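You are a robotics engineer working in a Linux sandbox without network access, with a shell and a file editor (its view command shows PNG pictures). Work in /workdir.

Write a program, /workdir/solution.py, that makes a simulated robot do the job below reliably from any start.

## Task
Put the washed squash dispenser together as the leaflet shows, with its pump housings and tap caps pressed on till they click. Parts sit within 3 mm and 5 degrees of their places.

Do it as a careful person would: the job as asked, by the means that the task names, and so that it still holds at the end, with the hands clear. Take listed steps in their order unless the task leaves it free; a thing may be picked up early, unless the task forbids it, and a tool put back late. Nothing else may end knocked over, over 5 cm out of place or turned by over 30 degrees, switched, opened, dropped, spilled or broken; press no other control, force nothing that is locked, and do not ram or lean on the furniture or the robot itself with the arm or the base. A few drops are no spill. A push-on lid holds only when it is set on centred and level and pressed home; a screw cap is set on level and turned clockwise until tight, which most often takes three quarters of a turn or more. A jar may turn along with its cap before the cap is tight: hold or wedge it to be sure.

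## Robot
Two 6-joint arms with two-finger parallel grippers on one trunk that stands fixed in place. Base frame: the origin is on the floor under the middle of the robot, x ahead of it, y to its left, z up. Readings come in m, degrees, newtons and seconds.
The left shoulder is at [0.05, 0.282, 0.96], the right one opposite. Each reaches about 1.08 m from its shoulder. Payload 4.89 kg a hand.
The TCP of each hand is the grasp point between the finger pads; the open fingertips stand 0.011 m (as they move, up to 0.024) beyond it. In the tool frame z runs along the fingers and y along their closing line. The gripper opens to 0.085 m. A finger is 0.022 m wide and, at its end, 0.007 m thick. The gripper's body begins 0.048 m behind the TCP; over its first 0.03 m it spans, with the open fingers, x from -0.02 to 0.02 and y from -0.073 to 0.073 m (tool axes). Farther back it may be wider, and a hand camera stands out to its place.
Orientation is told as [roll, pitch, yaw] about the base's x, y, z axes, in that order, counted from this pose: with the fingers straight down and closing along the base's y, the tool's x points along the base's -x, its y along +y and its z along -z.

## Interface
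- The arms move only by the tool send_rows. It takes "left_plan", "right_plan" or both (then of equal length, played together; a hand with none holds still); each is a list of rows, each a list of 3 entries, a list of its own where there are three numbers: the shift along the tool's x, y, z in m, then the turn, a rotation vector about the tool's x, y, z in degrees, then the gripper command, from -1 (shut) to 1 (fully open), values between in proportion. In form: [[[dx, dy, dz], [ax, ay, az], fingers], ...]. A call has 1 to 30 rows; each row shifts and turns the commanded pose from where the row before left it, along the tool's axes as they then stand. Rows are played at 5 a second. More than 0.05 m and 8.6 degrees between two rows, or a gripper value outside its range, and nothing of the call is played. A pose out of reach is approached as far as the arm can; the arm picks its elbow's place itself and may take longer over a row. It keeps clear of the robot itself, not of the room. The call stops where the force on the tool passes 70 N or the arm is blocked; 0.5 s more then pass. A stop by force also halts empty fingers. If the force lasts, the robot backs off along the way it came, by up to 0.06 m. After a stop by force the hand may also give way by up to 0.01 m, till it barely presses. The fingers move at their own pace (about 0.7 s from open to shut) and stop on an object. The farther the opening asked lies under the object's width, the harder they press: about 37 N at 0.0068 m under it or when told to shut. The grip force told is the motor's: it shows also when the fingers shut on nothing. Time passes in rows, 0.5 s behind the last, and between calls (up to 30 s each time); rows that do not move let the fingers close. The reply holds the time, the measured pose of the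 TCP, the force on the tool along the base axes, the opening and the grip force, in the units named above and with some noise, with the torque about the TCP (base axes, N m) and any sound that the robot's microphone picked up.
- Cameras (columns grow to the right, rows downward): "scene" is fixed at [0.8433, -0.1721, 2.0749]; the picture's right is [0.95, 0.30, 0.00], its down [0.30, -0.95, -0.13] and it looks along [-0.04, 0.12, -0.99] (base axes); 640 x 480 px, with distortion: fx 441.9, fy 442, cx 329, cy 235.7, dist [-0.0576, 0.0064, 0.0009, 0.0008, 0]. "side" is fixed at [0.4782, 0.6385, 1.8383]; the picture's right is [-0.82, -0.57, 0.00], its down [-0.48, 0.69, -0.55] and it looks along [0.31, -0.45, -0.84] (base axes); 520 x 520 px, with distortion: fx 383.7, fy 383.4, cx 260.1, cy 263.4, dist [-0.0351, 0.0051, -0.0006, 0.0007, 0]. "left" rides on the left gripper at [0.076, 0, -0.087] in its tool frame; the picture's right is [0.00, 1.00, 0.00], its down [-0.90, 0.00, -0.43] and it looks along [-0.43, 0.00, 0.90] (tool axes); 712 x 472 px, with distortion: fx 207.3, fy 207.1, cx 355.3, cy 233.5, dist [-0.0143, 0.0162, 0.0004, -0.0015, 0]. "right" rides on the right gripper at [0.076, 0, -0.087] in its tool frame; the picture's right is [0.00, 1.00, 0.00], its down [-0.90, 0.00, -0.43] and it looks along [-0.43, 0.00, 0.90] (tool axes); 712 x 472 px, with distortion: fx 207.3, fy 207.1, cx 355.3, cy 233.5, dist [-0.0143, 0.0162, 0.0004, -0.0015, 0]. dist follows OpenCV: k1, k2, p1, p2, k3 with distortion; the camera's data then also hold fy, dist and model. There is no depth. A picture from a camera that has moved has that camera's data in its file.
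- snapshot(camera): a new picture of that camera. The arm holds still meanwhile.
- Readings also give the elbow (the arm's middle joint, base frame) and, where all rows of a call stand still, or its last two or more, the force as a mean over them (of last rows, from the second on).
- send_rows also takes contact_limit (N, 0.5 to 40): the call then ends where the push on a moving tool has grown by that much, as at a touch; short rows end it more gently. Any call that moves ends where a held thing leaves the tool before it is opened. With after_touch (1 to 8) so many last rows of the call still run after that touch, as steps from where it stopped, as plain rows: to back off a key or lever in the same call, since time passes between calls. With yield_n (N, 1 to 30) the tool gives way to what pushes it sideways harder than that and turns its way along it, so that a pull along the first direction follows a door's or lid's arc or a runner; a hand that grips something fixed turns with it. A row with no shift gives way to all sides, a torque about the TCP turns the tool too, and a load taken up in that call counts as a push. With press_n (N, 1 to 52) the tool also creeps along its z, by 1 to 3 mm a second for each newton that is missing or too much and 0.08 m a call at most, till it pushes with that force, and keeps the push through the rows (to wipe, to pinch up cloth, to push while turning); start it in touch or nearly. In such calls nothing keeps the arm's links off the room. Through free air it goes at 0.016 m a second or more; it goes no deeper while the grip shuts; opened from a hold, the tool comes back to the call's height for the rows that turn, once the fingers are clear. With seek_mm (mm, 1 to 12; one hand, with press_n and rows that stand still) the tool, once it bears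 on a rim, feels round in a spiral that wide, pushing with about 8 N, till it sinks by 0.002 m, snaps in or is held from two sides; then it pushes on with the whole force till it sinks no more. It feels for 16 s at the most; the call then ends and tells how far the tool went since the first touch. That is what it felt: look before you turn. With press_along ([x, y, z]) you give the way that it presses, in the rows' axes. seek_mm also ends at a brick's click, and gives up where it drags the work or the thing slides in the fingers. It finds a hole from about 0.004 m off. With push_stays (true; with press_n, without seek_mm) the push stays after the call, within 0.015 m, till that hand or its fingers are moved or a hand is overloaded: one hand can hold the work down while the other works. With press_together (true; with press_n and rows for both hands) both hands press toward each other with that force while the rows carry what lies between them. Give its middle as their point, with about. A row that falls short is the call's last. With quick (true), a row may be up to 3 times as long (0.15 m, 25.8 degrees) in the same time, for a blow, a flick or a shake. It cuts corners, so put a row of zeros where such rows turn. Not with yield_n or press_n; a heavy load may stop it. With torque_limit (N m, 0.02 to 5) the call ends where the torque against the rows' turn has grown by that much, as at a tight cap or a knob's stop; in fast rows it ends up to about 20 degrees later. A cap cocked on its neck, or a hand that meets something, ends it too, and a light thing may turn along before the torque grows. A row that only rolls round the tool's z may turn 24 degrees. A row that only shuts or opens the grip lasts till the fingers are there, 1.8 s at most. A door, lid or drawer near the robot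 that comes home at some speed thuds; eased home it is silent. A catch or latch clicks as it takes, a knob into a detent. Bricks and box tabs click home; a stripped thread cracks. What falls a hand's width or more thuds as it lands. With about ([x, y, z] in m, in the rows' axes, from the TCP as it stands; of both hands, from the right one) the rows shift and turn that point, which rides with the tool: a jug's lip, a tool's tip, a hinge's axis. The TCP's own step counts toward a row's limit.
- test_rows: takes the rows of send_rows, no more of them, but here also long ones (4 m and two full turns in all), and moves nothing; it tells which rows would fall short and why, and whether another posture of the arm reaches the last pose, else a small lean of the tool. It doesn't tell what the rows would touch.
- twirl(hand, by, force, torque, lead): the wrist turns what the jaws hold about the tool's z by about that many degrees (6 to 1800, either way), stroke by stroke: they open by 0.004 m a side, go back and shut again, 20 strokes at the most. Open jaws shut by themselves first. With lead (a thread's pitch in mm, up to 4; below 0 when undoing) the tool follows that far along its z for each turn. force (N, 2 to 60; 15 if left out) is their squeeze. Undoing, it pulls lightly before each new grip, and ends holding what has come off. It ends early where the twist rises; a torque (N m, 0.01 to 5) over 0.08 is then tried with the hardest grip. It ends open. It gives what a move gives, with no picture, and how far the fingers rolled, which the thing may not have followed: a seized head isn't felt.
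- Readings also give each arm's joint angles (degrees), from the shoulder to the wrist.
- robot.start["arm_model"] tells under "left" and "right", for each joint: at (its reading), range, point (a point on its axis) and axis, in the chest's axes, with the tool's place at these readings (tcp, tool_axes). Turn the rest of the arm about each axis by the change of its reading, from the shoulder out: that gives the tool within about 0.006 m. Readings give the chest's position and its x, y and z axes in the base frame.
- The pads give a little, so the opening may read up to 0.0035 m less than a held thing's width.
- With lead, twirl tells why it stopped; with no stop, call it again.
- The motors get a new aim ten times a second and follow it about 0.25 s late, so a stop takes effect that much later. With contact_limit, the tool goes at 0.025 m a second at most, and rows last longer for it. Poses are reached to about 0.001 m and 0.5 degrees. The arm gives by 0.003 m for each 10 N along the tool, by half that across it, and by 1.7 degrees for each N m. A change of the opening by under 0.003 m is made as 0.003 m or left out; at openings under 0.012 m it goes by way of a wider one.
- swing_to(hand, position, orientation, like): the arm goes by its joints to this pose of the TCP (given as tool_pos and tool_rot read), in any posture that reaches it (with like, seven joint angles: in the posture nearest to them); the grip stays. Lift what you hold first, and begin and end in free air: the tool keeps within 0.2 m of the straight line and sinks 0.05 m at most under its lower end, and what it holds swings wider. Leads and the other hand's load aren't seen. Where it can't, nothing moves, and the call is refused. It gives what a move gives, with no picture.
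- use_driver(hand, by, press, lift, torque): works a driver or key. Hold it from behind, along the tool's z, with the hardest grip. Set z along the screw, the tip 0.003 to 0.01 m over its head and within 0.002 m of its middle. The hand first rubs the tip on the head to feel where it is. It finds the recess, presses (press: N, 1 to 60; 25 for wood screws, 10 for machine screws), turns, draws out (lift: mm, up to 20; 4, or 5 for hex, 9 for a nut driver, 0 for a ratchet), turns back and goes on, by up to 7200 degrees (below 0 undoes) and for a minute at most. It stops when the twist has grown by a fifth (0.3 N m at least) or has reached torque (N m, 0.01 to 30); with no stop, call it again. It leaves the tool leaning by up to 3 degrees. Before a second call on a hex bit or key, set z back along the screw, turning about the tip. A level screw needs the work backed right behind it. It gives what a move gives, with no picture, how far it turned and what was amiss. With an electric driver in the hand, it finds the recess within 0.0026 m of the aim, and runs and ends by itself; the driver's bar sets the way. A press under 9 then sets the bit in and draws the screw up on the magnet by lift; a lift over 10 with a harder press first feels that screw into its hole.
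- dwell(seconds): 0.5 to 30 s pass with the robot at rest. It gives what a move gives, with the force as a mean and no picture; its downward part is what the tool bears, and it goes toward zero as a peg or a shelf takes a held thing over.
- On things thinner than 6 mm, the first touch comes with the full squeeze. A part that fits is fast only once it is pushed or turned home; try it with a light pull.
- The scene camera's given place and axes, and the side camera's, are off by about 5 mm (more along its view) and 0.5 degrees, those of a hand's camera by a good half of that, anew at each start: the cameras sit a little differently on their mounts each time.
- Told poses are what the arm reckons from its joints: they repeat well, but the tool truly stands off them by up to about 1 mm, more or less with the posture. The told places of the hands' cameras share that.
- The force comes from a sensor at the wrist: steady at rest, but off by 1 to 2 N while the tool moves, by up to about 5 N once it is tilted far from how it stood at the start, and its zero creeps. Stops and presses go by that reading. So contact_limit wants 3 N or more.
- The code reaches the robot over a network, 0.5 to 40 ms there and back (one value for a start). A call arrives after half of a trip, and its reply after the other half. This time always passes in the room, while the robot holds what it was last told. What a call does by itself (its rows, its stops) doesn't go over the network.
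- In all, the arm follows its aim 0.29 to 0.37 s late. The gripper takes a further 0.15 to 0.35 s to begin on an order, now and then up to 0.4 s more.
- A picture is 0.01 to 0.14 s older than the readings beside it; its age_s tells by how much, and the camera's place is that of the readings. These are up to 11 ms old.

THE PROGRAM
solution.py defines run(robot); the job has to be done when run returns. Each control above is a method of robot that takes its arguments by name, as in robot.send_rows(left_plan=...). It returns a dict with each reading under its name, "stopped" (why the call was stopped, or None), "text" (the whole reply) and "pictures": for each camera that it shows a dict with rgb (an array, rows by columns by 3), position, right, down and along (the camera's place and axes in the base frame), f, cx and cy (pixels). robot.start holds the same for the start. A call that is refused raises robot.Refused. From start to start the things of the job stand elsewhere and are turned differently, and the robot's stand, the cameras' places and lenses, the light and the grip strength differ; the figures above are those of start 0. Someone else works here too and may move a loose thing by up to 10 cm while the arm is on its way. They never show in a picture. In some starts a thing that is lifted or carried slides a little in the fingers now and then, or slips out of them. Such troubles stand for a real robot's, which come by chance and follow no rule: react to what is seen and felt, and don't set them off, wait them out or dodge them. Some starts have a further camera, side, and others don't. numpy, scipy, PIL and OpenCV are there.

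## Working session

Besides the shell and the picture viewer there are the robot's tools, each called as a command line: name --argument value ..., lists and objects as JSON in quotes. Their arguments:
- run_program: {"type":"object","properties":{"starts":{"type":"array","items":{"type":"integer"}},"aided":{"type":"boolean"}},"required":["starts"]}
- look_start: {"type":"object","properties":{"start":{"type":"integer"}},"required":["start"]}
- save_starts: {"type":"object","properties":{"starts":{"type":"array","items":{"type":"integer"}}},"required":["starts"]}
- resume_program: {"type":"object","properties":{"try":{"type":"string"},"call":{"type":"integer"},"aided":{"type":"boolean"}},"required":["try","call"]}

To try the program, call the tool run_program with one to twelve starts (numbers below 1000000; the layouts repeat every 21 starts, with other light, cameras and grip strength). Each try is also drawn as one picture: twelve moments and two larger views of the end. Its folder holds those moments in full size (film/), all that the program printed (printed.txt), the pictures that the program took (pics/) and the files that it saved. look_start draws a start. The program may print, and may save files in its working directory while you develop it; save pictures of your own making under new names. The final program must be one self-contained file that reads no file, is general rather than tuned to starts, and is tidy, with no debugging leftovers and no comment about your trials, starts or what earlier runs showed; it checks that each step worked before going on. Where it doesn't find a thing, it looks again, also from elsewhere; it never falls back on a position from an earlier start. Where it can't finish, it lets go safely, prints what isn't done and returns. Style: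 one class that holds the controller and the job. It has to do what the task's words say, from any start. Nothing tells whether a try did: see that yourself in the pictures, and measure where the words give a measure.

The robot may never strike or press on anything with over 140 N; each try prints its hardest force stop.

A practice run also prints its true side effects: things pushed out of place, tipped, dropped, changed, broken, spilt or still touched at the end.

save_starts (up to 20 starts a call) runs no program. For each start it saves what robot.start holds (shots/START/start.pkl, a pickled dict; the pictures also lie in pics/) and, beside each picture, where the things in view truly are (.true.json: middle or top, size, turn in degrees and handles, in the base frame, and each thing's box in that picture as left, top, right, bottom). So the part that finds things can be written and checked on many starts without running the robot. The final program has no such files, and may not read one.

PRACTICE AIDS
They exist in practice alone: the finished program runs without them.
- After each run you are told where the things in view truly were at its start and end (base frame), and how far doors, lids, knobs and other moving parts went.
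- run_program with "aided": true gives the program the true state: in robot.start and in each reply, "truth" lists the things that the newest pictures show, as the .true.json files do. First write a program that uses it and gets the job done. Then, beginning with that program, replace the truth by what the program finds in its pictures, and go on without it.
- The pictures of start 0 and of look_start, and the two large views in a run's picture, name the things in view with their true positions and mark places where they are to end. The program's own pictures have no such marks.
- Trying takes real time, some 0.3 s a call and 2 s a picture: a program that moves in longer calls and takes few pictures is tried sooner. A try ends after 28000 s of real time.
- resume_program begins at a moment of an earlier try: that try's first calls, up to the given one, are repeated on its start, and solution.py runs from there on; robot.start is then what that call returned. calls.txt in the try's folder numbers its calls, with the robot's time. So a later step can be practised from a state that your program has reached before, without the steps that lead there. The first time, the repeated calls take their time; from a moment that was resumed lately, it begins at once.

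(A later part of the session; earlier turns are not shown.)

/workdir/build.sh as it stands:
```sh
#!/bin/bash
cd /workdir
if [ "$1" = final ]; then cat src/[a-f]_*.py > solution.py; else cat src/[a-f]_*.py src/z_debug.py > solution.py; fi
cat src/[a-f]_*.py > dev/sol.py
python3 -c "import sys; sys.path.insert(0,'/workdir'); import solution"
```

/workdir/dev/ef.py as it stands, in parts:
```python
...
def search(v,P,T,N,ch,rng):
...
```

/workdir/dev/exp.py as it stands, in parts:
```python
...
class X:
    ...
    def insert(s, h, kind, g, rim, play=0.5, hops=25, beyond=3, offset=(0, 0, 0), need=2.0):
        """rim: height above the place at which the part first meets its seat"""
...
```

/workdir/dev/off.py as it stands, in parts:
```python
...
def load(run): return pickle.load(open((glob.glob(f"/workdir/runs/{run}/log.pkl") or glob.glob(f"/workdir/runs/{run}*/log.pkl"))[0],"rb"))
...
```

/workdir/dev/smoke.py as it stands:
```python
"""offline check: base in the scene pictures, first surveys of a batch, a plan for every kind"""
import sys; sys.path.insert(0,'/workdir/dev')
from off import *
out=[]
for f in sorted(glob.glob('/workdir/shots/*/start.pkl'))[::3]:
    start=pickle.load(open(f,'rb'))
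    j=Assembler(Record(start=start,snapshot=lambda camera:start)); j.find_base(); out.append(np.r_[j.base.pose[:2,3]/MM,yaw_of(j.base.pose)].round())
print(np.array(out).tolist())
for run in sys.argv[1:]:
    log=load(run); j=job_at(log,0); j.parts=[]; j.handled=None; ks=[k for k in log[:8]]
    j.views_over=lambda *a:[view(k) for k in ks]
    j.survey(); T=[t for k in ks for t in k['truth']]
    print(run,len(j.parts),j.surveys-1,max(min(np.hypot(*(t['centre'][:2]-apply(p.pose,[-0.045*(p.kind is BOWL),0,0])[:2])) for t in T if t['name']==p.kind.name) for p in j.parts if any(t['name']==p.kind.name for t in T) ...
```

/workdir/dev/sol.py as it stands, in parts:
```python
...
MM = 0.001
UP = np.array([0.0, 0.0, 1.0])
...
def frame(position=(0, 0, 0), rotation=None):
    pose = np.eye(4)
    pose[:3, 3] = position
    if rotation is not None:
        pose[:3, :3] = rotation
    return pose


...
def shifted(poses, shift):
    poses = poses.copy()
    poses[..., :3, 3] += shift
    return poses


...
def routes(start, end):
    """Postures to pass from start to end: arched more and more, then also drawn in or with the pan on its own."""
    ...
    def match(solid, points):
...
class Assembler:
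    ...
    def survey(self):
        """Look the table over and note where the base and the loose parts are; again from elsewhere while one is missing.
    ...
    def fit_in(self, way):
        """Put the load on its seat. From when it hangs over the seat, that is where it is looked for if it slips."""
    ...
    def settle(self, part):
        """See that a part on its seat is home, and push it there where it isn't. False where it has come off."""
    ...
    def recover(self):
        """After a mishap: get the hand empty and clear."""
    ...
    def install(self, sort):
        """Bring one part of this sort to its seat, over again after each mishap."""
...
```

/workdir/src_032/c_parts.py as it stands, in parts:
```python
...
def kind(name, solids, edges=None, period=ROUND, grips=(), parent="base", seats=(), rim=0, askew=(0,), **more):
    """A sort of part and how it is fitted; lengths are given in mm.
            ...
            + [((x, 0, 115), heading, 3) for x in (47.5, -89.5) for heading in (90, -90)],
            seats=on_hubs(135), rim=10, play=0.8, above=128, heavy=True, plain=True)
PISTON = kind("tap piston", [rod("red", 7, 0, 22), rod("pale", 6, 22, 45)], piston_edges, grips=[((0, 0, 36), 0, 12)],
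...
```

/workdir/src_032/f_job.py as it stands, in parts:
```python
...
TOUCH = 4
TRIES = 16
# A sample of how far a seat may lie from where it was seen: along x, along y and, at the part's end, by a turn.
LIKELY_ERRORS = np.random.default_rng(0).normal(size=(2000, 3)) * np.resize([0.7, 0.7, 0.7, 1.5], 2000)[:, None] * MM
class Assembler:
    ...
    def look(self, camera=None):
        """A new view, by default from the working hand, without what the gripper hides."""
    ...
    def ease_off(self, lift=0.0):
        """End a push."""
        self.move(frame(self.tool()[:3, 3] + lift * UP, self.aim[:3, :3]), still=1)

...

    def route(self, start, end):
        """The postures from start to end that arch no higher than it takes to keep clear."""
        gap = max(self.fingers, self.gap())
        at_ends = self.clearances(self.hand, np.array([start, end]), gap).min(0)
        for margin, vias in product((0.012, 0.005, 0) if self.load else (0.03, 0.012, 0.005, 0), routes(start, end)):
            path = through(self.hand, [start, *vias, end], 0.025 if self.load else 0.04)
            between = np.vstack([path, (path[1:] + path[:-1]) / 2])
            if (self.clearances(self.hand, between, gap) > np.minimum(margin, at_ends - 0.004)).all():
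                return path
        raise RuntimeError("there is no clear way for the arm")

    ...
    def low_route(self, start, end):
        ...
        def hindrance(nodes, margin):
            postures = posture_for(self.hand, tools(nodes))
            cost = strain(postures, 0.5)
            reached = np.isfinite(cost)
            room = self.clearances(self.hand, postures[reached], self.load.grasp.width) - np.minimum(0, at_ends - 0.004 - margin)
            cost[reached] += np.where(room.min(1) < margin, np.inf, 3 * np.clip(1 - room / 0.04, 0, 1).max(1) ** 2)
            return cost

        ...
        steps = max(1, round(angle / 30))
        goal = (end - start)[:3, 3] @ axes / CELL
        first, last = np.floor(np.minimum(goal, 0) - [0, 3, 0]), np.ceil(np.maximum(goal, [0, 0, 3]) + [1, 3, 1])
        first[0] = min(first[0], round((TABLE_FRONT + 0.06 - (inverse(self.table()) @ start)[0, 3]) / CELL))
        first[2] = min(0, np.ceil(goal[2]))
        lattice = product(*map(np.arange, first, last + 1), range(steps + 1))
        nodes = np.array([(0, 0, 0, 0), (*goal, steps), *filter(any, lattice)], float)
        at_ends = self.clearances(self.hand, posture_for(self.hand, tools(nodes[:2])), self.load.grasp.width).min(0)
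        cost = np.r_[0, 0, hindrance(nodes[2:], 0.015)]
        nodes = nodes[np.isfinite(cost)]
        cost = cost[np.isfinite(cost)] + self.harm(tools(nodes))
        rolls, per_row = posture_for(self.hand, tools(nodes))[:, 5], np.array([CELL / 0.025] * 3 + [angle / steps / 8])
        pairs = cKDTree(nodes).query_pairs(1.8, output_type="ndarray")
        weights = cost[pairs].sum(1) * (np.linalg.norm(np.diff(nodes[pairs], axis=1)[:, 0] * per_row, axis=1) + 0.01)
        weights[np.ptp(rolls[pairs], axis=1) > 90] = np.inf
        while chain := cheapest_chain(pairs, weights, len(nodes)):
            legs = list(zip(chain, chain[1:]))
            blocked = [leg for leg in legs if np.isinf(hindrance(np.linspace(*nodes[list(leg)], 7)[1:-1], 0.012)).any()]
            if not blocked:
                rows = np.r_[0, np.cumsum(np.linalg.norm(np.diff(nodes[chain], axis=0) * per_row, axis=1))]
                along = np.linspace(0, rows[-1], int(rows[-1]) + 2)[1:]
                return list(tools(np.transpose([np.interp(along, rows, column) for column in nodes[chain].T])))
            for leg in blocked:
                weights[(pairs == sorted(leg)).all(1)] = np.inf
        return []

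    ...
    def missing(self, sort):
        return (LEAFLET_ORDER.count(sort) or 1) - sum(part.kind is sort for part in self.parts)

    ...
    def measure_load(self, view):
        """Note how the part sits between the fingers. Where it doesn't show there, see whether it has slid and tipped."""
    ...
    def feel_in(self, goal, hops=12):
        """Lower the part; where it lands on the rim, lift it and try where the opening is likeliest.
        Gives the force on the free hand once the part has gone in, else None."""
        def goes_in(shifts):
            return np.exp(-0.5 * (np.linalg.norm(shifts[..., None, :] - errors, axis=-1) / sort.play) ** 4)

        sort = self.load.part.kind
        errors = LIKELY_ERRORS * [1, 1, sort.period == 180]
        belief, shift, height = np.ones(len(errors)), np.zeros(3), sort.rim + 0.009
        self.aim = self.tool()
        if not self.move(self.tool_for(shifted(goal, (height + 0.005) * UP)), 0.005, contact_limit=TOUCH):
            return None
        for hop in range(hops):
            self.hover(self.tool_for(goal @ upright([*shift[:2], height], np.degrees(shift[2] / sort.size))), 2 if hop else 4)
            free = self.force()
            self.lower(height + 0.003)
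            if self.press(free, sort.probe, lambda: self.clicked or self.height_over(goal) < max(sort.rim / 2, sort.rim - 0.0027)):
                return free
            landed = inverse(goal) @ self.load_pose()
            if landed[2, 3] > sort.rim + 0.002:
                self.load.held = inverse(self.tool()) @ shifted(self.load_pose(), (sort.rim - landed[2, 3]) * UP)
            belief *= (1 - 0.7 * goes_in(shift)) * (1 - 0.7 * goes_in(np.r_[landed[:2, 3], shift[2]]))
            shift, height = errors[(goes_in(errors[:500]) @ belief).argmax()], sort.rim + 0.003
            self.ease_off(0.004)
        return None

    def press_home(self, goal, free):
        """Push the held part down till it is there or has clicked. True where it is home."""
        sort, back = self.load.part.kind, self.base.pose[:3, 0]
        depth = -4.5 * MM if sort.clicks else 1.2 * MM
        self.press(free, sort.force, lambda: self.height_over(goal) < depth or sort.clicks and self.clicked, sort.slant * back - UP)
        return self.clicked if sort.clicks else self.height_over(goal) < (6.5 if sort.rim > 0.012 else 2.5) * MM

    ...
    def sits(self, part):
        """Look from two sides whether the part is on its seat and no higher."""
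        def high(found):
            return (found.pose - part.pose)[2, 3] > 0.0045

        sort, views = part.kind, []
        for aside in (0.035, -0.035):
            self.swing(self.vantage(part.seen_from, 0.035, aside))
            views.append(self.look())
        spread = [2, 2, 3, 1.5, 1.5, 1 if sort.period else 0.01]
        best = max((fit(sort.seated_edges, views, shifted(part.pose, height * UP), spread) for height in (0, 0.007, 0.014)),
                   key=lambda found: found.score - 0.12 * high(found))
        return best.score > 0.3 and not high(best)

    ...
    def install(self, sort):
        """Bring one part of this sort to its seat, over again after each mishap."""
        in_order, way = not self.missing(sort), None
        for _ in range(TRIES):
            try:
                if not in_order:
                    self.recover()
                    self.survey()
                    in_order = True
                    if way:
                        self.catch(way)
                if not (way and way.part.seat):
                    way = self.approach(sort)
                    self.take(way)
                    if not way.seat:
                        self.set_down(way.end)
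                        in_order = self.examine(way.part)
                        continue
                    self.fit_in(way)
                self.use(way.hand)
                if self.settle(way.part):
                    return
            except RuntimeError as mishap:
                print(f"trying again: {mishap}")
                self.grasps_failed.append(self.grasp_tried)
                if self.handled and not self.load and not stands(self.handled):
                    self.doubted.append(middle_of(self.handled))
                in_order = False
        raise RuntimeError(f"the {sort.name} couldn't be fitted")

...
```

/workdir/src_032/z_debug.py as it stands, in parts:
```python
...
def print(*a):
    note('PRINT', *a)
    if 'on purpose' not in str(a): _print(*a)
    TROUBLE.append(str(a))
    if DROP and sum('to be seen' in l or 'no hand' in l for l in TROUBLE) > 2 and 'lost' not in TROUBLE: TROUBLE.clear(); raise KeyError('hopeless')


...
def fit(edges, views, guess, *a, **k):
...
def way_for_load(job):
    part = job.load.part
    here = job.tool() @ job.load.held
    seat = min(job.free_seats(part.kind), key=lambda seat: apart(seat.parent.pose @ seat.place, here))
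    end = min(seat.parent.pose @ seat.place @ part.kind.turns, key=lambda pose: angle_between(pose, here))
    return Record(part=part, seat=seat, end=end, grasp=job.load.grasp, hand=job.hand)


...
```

```bash
cd /workdir; grep -n -B8 -A6 '   look 419' runs/027_start31/notes.txt | grep -v 'fit fitted' | cut -c1-200; grep -n -A8 '   look 44 ' runs/027_start40/notes.txt | cut -c1-200 | head -8; python3 - <<'E'
import glob,re,numpy as np,collections
H=collections.defaultdict(list); N=collections.defaultdict(list)
for f in sorted(glob.glob('/workdir/runs/03[02]*/notes.txt')):
    name=None; hs=[]
    for l in open(f):
        m=re.match(r'== #\d+ t=\d+ (.*) (left|right) cost',l)
        if m: name=m[1]; hs=[]
        m=re.search(r'lower #\d+ \w+ \[(.*?)\]',l)
        if m: hs.append(float(m[1].split()[2]))
        if 'placed' in l and hs and 'True' in l: H[name].append(hs[-1]); N[name].append(len(hs))
for k in H: print(k,len(H[k]),np.percentile(H[k],[0,10,50,90,100]).round(1),collections.Counter(N[k]).most_common())
E
```

```text
1121-   look 416 truth-est [ 0. -0.  0.] tilt 0 yaw 0
1123-   look 417 truth-est [1. 0. 1.] tilt 0 yaw -0
1125-   look 418 truth-est [0. 0. 0.] tilt 0 yaw -0
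1127-   fit line_up 0.78/45 d [-4.4 3.6 -1. ] [-0. -0. 0.1]
1128-   lower #1958 touch [-0.1 -0.2  0.1] F [-0.2  0.8  2.4]
1129:   look 419 
1130-   TILTED 419 ['bowl seal [ 973. -125.  768.] tilt 77 yaw -145.0']
1131-   look 420  |0.71 [-2.6 0.7 -4. ] [-2.1 0.4 0.3] |0.69 [ 1.1 0.7 -0.1] [-6.1 -0.6 -0.1] |0.52 [0.2 2.7 8.9] [ 1.5 -0.8 0. ]
1132-   placed bowl lid True truth-est [0. 0. 1.] tilt 0 yaw 1
1133-== #1965 t=3879 bowl lid right cost 3.0 lean 40 w60 from [ 974.1 -462.7  775.9] roll 93 to [ 882.9  -69.  1049.6] roll 96  0.1s
1134-   look 421 
1135-   fit approach 1.00/75 d [-0.2 0.3 0.2] [-0. -0. 0.2]
130:   look 44 
131-   look 45  |0.55 [ 4.6 -2.1 -3.1] [0. 1. 0.9] |0.78 [0.8 2.7 8.4] [-3.6 -0.4 -0.4] |0.78 [-0.4 4.1 12.3] [-1.9 -1.2 0.3]
132-   placed drip grid False truth-est [-1. -4. -0.] tilt 5 yaw -1
133-   look 46 
134-   look 47  |0.57 [ 4.7 -2.3 -3. ] [0.1 1.1 0.9] |0.80 [1. 2.7 8.1] [-3.7 -0.4 -0.5] |0.77 [-0.3 3.9 12.2] [-1.7 -1.1 0.3]
135-   placed drip grid False truth-est [-1. -4. -0.] tilt 5 yaw -1
136-   find dispenser bowl 0.69@1002,291,1 0.43@1038,-203,-14
137-   find bowl lid 0.78@941,-413,46 0.76@983,503,126
drip pan 18 [-1.8 -1.5 -1.  -0.7  0.1] [(1, 18)]
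drip grid 17 [-0.1  0.1  0.6 15.8 17.5] [(1, 13), (2, 1), (7, 1), (3, 1), (12, 1)]
bowl seal 34 [ 0.3 19.1 21.  22.9 24.2] [(2, 31), (3, 2), (5, 1)]
pump bush 34 [-2.  -1.2 -0.  12.6 13. ] [(1, 34)]
impeller 31 [-1.  -0.3  4.4  5.3  5.5] [(4, 16), (1, 15)]
pump housing 32 [-1.3 -0.6  0.8  1.6  3.1] [(1, 32)]
spray tube 31 [-2.  -1.1 -0.3  4.3 12.3] [(1, 31)]
dispenser bowl 30 [-2.1 -1.1 -0.1  0.8  7.5] [(1, 29), (2, 1)]
tap piston 28 [-1.7 -0.8  0.   0.3  1. ] [(1, 28)]
tap cap 27 [-0.7 -0.4  0.3  0.6  1. ] [(1, 27)]
bowl lid 26 [-0.4 -0.3  0.5  1.   2. ] [(1, 25), (8, 1)]
```

```bash
cd /workdir; cat dev/ed.py; cat > /tmp/e.py <<'E'
import sys; sys.path.insert(0,'/workdir/dev')
from ed import *
F='/workdir/src/f_job.py'
def rep(f,a,b):
    s=open(f).read(); assert s.count(a)==1,(s.count(a),a); open(f,'w').write(s.replace(a,b))
rep('/workdir/src/c_parts.py','play=0.8, above=128,','play=0.8, above=146,')
rep(F,'''    def route(self, start, end):''','''    def leeway(self):
        """The room to keep on the way; a load may slide and tip in the fingers, and the more so the larger it is."""
        return 0.012 + 0.1 * self.load.part.kind.size if self.load else 0.03

    def route(self, start, end):''')
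rep(F,"product((0.012, 0.005, 0) if self.load else (0.03, 0.012, 0.005, 0), routes(start, end))","product((self.leeway(), 0.012, 0.005, 0), routes(start, end))")
rep(F,"hindrance(nodes[2:], 0.015)]","hindrance(nodes[2:], self.leeway() + 0.002)]")
rep(F,"7)[1:-1], 0.012)).any()]","7)[1:-1], self.leeway() - 0.001)).any()]")
rep(F,'''            self.ease_off(0.004)
        return None''','''            self.ease_off(0.004)
            if sort.plain:
                self.measure_load(self.look())
        return None''')
rep(F,"(6.5 if sort.rim > 0.012 else 2.5) * MM","(6.5 if sort.rim > 0.012 and not sort.plain else 2.5) * MM")
rep(F,'''        """Look from two sides whether the part is on its seat and no higher."""
        def high(found):
            return (found.pose - part.pose)[2, 3] > 0.0045
''','''        """Look from two sides whether the part is on its seat, and neither higher nor beside it."""
        def amiss(found):
            x, y, z = (found.pose - part.pose)[:3, 3]
            return z > 0.0045 or sort.plain and np.hypot(x, y) > 0.0035
''')
rep(F,'''        best = max((fit(sort.seated_edges, views, shifted(part.pose, height * UP), spread) for height in (0, 0.007, 0.014)),
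                   key=lambda found: found.score - 0.12 * high(found))
        return best.score > 0.3 and not high(best)''','''        shifts = [(0, 0, z) for z in (0, 7, 14)] + [(x, 0, 2) for x in (-6.5, 6.5) if sort.plain]
        best = max((fit(sort.seated_edges, views, part.pose @ frame(np.multiply(shift, MM)), spread) for shift in shifts),
                   key=lambda found: found.score - 0.12 * amiss(found))
        return best.score > 0.3 and not amiss(best)''')
rep(F,'''        in_order, way = not self.missing(sort), None
''','''        in_order, way, mishaps = not self.missing(sort), None, 0
''')
rep(F,'''                print(f"trying again: {mishap}")
''','''                mishaps += 1
                if mishaps > MISHAPS:
                    raise
                print(f"trying again: {mishap}")
''')
rep(F,"TRIES = 16\n","TRIES, MISHAPS = 16, 6\n")
E
python3 /tmp/e.py; ./build.sh; awk '/^== .*bowl lid/{p=1} p' runs/032_start71/notes.txt | grep -v '   find' | cut -c1-140 | tail -32; sed -n 120,249p src/z_debug.py | grep -n "def \|DROP" | head -40
```

```text
def sub(p,*pairs):
    s=open(p).read()
    for a,b in zip(pairs[::2],pairs[1::2]):
        assert s.count(a)==1,(p,s.count(a),a)
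        s=s.replace(a,b)
    open(p,'w').write(s)
def between(p,a,b,new):
    s=open(p).read(); i=s.index(a); j=s.index(b,i) if b else len(s)
    open(p,'w').write(s[:i]+new+s[j:])
   fit fitted 0.68/56 d [ 0.1 -3.8 0.9] [-3.2 -0.1 0.1]
   fit fitted 0.19/15 d [-0. 0.2 0.2] [-0.8 0. 0.3]
   fit fitted 0.12/10 d [-0. -0.6 0.6] [-1.1 0.1 0.1]
   fit fitted 0.53/46 d [ 0. 2.2 -0.2] [ 1.2 -0.1 0. ]
   fit fitted 0.20/16 d [-0. -1.7 0.3] [-1.6 0. 0.4]
   fit fitted 0.22/19 d [-0. 0.7 -0. ] [-0.2 0. 0.3]
   fit fitted 0.49/42 d [ 0. -0.2 0. ] [ 0.4 -0. -0. ]
   fit fitted 0.09/7 d [ 0.1 -0.5 0.1] [ 0.3 -0.2 -0.6]
   fit fitted 0.21/18 d [ 0. 2.1 -0.4] [ 2.2 -0.1 -0.5]
   fit fitted 0.49/42 d [ 0. -2.5 0.3] [-0.5 -0. -0. ]
   fit fitted 0.07/6 d [-0. 0.2 0.1] [-0.5 0.1 -0.1]
   look 149 truth-est [-0. -1.  0.] tilt 0 yaw -0
   fit fitted 0.88/72 d [ 0. -0.2 0.1] [-0.2 -0. 0.1]
   fit line_up 0.55/35 d [-1. 0.3 -0.2] [ 0. -0. -0.4]
   lower #764 touch [-0.4  0.5  7. ] F [-0.2 -0.2  2. ]
   press feel_in False 1 steps [-0.5  0.2  6.9] F [1.2 0.  4.3]
   lower #769 touch [0.  0.3 7.1] F [-0.2 -0.5  1.6]
   press feel_in False 1 steps [-0.5  0.2  6.6] F [-0.3  0.7  4.7]
   lower #774 touch [-0.1 -0.4  6.7] F [0.3 0.2 2.6]
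   press feel_in False 1 steps [-0.4 -0.4  6.3] F [ 1.  -0.1  4.5]
   lower #779 touch [0.2 1.  6.8] F [0.5 0.1 1.9]
   press feel_in False 1 steps [-0.2  1.1  6.6] F [-0.1 -1.8  4.2]
   lower #784 touch [-0.6 -0.9  7. ] F [0.1 0.1 1.8]
   press feel_in False 1 steps [-0.8  0.   7. ] F [0.5 0.5 3.8]
   lower #789 touch [0.8 0.  6.7] F [0.2 0.2 1.8]
   press feel_in False 1 steps [0.5 0.1 6.7] F [0.9 0.2 4.2]
   lower #794 touch [-1.6 -0.1  6.6] F [ 0.  -0.1  2. ]
   press feel_in False 1 steps [-1.7  0.   6.3] F [ 1.  -1.   4.3]
   lower #799 touch [ 0.7 -0.  -0. ] F [ 0.2 -0.1  0.9]
   look 150 
   look 151  |0.97 [ 0.5 0.4 -0.6] [ 0.3 0.1 -0.1] |0.55 [-0.3 -4.3 1.1] [-2. 0.3 -1.4] |0.12 [ 4.4 0.6 12.8] [ 0.2 -0.7 0.1]
   placed bowl lid True truth-est [ 1. -1. -0.] tilt 0 yaw 0
2:            note('   DROP', sort.name, n, 'of', len(poses), show(inverse(self.table()) @ self.load_pose()), 'look', len(LOG))
16:    def install(self, sort):
30:    def approach(self, sort):
35:    def close_look(self, part, pose):
44:    def catch(self, way):
49:    def strays(self, part, views, tiles=0):
55:    def feel_in(self, goal, *a):
62:    def press(self, free, force, done, *a):
69:    def sits(self, part):
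79:def restored(robot):
102:def way_for_load(job):
110:def experiment(job):
118:def run(robot):
```

```bash
cd /workdir; sed -n 195,249p src/z_debug.py; cat dev/resume.py dev/rs.py
```

```text
STATE = None


def restored(robot):
    job = Debug.__new__(Debug)
    job.robot, job.reply = Spy(robot), robot.start
    job.robot.calls = STATE['call']
    job.mounts, job.hand, job.clicked, job.surveys = STATE['mounts'], STATE['hand'], False, 1
    job.handled, job.doubted, job.vacated = None, [], []
    job.aim, job.fingers, job.grasp_tried, job.grasps_failed = job.tool(), min(job.gap(), OPEN), frame(), []
    kinds = {sort.name: sort for sort in SEARCH_ORDER}
    job.base, job.load = Record(kind=BASE, pose=STATE['base'], seat=None), None
    job.parts = [Record(kind=kinds[name], pose=pose, seat=None) for name, pose, seated in STATE['parts']]
    for sort in dict.fromkeys(id(s) for s in LEAFLET_ORDER):
        for part, (_, _, seated) in zip(job.parts, STATE['parts']):
            if seated and id(part.kind) == sort:
                part.seat = min(job.free_seats(part.kind), key=lambda seat: apart(seat.parent.pose @ seat.place, part.pose))
    if STATE['load']:
        name, held = STATE['load']
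        sort = kinds[name]
        part = [p for p in job.parts if p.kind is sort and not p.seat][0]
        tools = [(apart(t @ g.tool, inverse(held)) + angle_between(t @ g.tool, inverse(held)) / 1000, i) for i, g in enumerate(sort.grasps) for t in sort.turns]
        job.load, job.fingers = Record(part=part, grasp=sort.grasps[min(tools)[1]], held=held, origin=part.pose), 0
    return job


def way_for_load(job):
    part = job.load.part
    here = job.tool() @ job.load.held
    seat = min(job.free_seats(part.kind), key=lambda seat: apart(seat.parent.pose @ seat.place, here))
    end = min(seat.parent.pose @ seat.place @ part.kind.turns, key=lambda pose: angle_between(pose, here))
    return Record(part=part, seat=seat, end=end, grasp=job.load.grasp, hand=job.hand)


def experiment(job):
    if job.load:
        way = way_for_load(job)
        job.fit_in(way)
        job.settle(way.part)
    job.assemble()


def run(robot):
    global RNG
    RNG = np.random.default_rng(int(np.asarray(robot.start['pictures']['scene']['rgb']).sum()) if 'scene' in robot.start.get('pictures', {}) else 0)
    job = restored(robot) if STATE else Debug(Spy(robot))
    t = time.time()
    try:
        experiment(job) if STATE else job.run()
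    except Exception:
        note(traceback.format_exc()); _print(traceback.format_exc()[-300:])
    finally:
        _print(' '.join(BRIEF), f'{time.time()-t:.0f}s')
        pickle.dump(LOG, open('log.pkl', 'wb'))
        open('notes.txt', 'w').write('\n'.join(LINES) + '\n')
"""resume.py RUN LOOK [codefile]: builds solution.py that starts with the state logged at that look; prints the call to resume at."""
import sys,pickle,base64,subprocess,glob,os
run,i=sys.argv[1],int(sys.argv[2])
d=[p for p in glob.glob(f'/workdir/runs/{run}*') if os.path.basename(p)==run] or glob.glob(f'/workdir/runs/{run}*')
log=pickle.load(open(d[0]+'/log.pkl','rb')); k=log[i]
state=dict(mounts={**k.get('mounts',{}),**{e['hand']:e['mount'] for e in log}},hand=k['hand'],base=k['base'],parts=k['parts'],load=k['load'],call=k['call']-1)
subprocess.run('/workdir/build.sh',check=True)
code=open(sys.argv[3]).read() if len(sys.argv)>3 else ''
open('/workdir/solution.py','a').write(f"\nimport base64\nSTATE = pickle.loads(base64.b64decode({base64.b64encode(pickle.dumps(state))!r}))\n"+code)
print(os.path.basename(d[0]),'call',k['call']-1,k['tag'],k['load'] and k['load'][0])
"""rs.py RUN LOOK [n]: resume program for the survey after a drop logged at that look; installs n parts."""
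import sys,pickle,base64,subprocess,re
subprocess.run('/workdir/build.sh',check=True)
sys.path.insert(0,'/workdir/dev')
from st import *
run,i=sys.argv[1],int(sys.argv[2]); n=int(sys.argv[3]) if len(sys.argv)>3 else 1
(_,log,look,sort,pos),=[e for e in events(run) if e[0]==run and e[2]==i]
j,_=setup(log,look,sort); k=log[i]
parts=[(p.kind.name,p.pose,bool(p.seat)) for p in j.parts]+[(sort.name,j.table()@frame(pos),False)]
state=dict(mounts=k['mounts'],hand=k['hand'],base=k['base'],parts=parts,load=None,call=k['call']-1)
open('/workdir/solution.py','a').write(f"""
import base64
STATE = pickle.loads(base64.b64decode({base64.b64encode(pickle.dumps(state))!r}))
def experiment(job):
    job.handled = job.parts[-1]
    job.survey()
    for sort in job.left_to_do()[:{n}]: job.install(sort)
""")
print(run,'call',k['call']-1,sort.name,pos/MM)
```

```bash
cd /workdir; cat > /tmp/one.py <<'E'
def experiment(job):
    way = way_for_load(job)
    try:
        job.fit_in(way)
        if job.settle(way.part): return
    except RuntimeError as e:
        print('mishap', e); job.recover(); job.survey()
    job.install(way.part.kind)
E
python3 dev/resume.py 032_start73 29 /tmp/one.py
```

```text
032_start73 call 92 assemble/install/install/fit_in/line_up drip grid
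```

resume_program --try "032_start73" --call 92 --aided true

```text
start 73: the program ran to its end; ended at 273 s after 36 calls; force stops 0; side effects: none; picture: runs/033_start73/film.png
truly, at the start (base frame, m): drip pan middle [0.665, -0.018, 0.751], turned -90.0 degrees; drip grid middle [0.658, 0.305, 0.755], turned -90.0 degrees; bowl seal middle [0.731, 0.479, 0.745], turned 141.0 degrees; pump bush middle [0.841, -0.452, 0.747], turned -61.0 degrees; impeller middle [0.667, -0.203, 0.746], turned -107.0 degrees; spray tube middle [0.653, -0.375, 0.777], turned -87.0 degrees; dispenser bowl middle [0.943, 0.257, 0.808], turned -96.0 degrees; tap piston middle [0.63, -0.479, 0.762], turned -145.0 degrees; bowl lid middle [0.939, 0.437, 0.755], turned -173.0 degrees; bowl seal middle [0.786, 0.281, 0.745], turned -180.0 degrees; pump bush middle [0.781, -0.533, 0.747], turned 164.0 degrees; impeller middle [0.72, -0.386, 0.746], turned -107.0 degrees; spray tube middle [0.656, -0.425, 0.777], turned -87.0 degrees; dispenser bowl middle [0.884, -0.255, 0.808], turned -93.0 degrees; tap piston middle [0.702, -0.451, 0.762], turned 77.0 degrees; bowl lid middle [0.977, -0.458, 0.755], turned 66.0 degrees
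truly, at the end (base frame, m): drip pan middle [0.769, 0.0, 0.763], turned -90.0 degrees; drip grid middle [0.769, 0.0, 0.771], turned 90.0 degrees; bowl seal middle [0.731, 0.479, 0.745], turned 141.0 degrees; pump bush middle [0.841, -0.452, 0.747], turned -61.0 degrees; impeller middle [0.667, -0.203, 0.746], turned -107.0 degrees; spray tube middle [0.653, -0.375, 0.777], turned -87.0 degrees; dispenser bowl middle [0.943, 0.257, 0.808], turned -96.0 degrees; tap piston middle [0.63, -0.479, 0.762], turned -145.0 degrees; bowl lid middle [0.939, 0.437, 0.755], turned -173.0 degrees; bowl seal middle [0.786, 0.281, 0.745], turned -180.0 degrees; pump bush middle [0.781, -0.533, 0.747], turned 164.0 degrees; impeller middle [0.72, -0.386, 0.746], turned -107.0 degrees; spray tube middle [0.656, -0.425, 0.777], turned -87.0 degrees; dispenser bowl middle [0.884, -0.255, 0.808], turned -93.0 degrees; tap piston middle [0.702, -0.451, 0.762], turned 77.0 degrees; bowl lid middle [0.977, -0.458, 0.755], turned 66.0 degrees
grid4 39s
```

```bash
cd /workdir; cut -c1-170 runs/033_start73/notes.txt; python3 dev/resume.py 032_start65 17 /tmp/one.py
```

```text
   look 0 truth-est [-1. -0. -1.] tilt 2 yaw -0
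   fit fitted 0.91/61 d [ 0.1 0. -0.1] [ 0. -0.5 -0. ]
   look 1 truth-est [-0.  0. -1.] tilt 1 yaw 0
   fit fitted 0.91/61 d [ 0.1 -0. -0.1] [-0. -0.4 -0.1]
   fit line_up 0.86/51 d [-0. 0.1 -0.4] [-0. -0. 0.]
   lower #103 touch [-0.3 -0.2 18.1] F [ 0.2  0.  -0.3]
   press feel_in False 1 steps [-0.  -0.2 17.9] F [0.5 0.2 4. ]
   look 2 truth-est [-1.  0.  0.] tilt 1 yaw 0
   fit fitted 0.96/64 d [-0.5 -0.1 -0.1] [-0.1 0.4 0.1]
   lower #109 touch [ 0.2  1.1 17.5] F [ 0.6 -0.4  1.7]
   press feel_in False 1 steps [ 0.3  0.5 17.3] F [0.5 0.1 4.1]
   look 3 truth-est [-0.  0. -1.] tilt 1 yaw 0
   fit fitted 0.88/59 d [-0.3 -0.1 -0.1] [-0.3 0.6 -0. ]
   lower #115 touch [-0.8 -0.8 17.2] F [ 0.3 -0.6  0.1]
   press feel_in False 1 steps [-0.9 -0.8 17.2] F [ 0.6 -0.6  3.1]
   look 4 truth-est [-1.  0. -0.] tilt 2 yaw -0
   fit fitted 0.88/59 d [-0.6 0.1 -0. ] [ 0.1 0.7 -0. ]
   lower #121 touch [ 1.1 -0.4 -0. ] F [ 0.  -0.3 -0.1]
   look 5 
   look 6  |0.99 [2.4 0.1 0.1] [ 0.1 -0.8 0. ] |0.99 [2.3 0.1 0.2] [ 0.1 -0.8 0. ] |0.99 [2.3 0.1 0.2] [ 0.1 -0.8 0. ] |0.55 [-3.7 0.1 0.2] [0. 0.1 0.2] |1.00 [2.5 0. 0. 
   placed drip grid True truth-est [1. 0. 0.] tilt 0 yaw 0
032_start65 call 58 assemble/install/install/fit_in/line_up drip grid
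```

resume_program --try "032_start65" --call 58 --aided true

```text
start 65: the program ran to its end; ended at 169 s after 16 calls; force stops 0; side effects: none; picture: runs/034_start65/film.png
truly, at the start (base frame, m): drip pan middle [0.653, 0.129, 0.751], turned -101.0 degrees; drip grid middle [0.637, 0.401, 0.755], turned -90.0 degrees; bowl seal middle [0.712, 0.566, 0.745], turned -83.0 degrees; pump bush middle [0.771, -0.339, 0.747], turned -86.0 degrees; impeller middle [0.631, -0.074, 0.746], turned 30.0 degrees; spray tube middle [0.633, -0.267, 0.777], turned -94.0 degrees; dispenser bowl middle [0.916, 0.359, 0.808], turned -68.0 degrees; tap piston middle [0.683, -0.223, 0.762], turned 164.0 degrees; bowl lid middle [0.856, 0.549, 0.755], turned 92.0 degrees; bowl seal middle [0.721, 0.426, 0.745], turned -74.0 degrees; pump bush middle [0.69, -0.055, 0.747], turned 119.0 degrees; impeller middle [0.736, -0.124, 0.746], turned 40.0 degrees; spray tube middle [0.63, -0.317, 0.777], turned -94.0 degrees; dispenser bowl middle [0.885, -0.12, 0.808], turned -91.0 degrees; tap piston middle [0.871, -0.215, 0.762], turned -105.0 degrees; bowl lid middle [0.909, -0.331, 0.755], turned -21.0 degrees
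truly, at the end (base frame, m): drip pan middle [0.769, 0.1, 0.763], turned -90.0 degrees; drip grid middle [0.768, 0.1, 0.771], turned 90.0 degrees; bowl seal middle [0.712, 0.566, 0.745], turned -83.0 degrees; impeller middle [0.631, -0.074, 0.746], turned 30.0 degrees; spray tube middle [0.633, -0.267, 0.777], turned -94.0 degrees; dispenser bowl middle [0.916, 0.359, 0.808], turned -68.0 degrees; tap piston middle [0.683, -0.223, 0.762], turned 164.0 degrees; bowl lid middle [0.856, 0.549, 0.755], turned 92.0 degrees; bowl seal middle [0.721, 0.426, 0.745], turned -74.0 degrees; pump bush middle [0.69, -0.055, 0.747], turned 119.0 degrees; impeller middle [0.736, -0.124, 0.746], turned 40.0 degrees; spray tube middle [0.63, -0.317, 0.777], turned -94.0 degrees; dispenser bowl middle [0.885, -0.12, 0.808], turned -91.0 degrees; tap piston middle [0.871, -0.215, 0.762], turned -105.0 degrees; bowl lid middle [0.909, -0.331, 0.755], turned -21.0 degrees; pump housing middle [0.753, 0.328, 0.76], turned -75.0 degrees
grid 22s
```

```bash
cd /workdir; sed -i 's/np.hypot(x, y) > 0.0035/np.hypot(x, y) > 0.0038/' src/f_job.py; ./build.sh; OMP_NUM_THREADS=1 timeout 500 python3 dev/smoke.py 030_start42 2>&1 | tail -2
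```

```text
[[954.0, -0.0, 0.0], [902.0, 5.0, 0.0], [748.0, -516.0, -45.0], [900.0, -1.0, 0.0], [905.0, 111.0, -0.0], [905.0, -41.0, 0.0], [905.0, 54.0, -0.0]]
030_start42 21 1 1.637636511689761 [np.float64(1.8), np.float64(5.2), np.float64(3.0)]
```

```bash
cd /workdir; ls runs | tail -4; ./build.sh; grep -c leeway solution.py; grep -n "^STATE\|^DROP.update" solution.py
```

```text
032_start73
032_start74
033_start73
034_start65
4
2091:STATE = None
```

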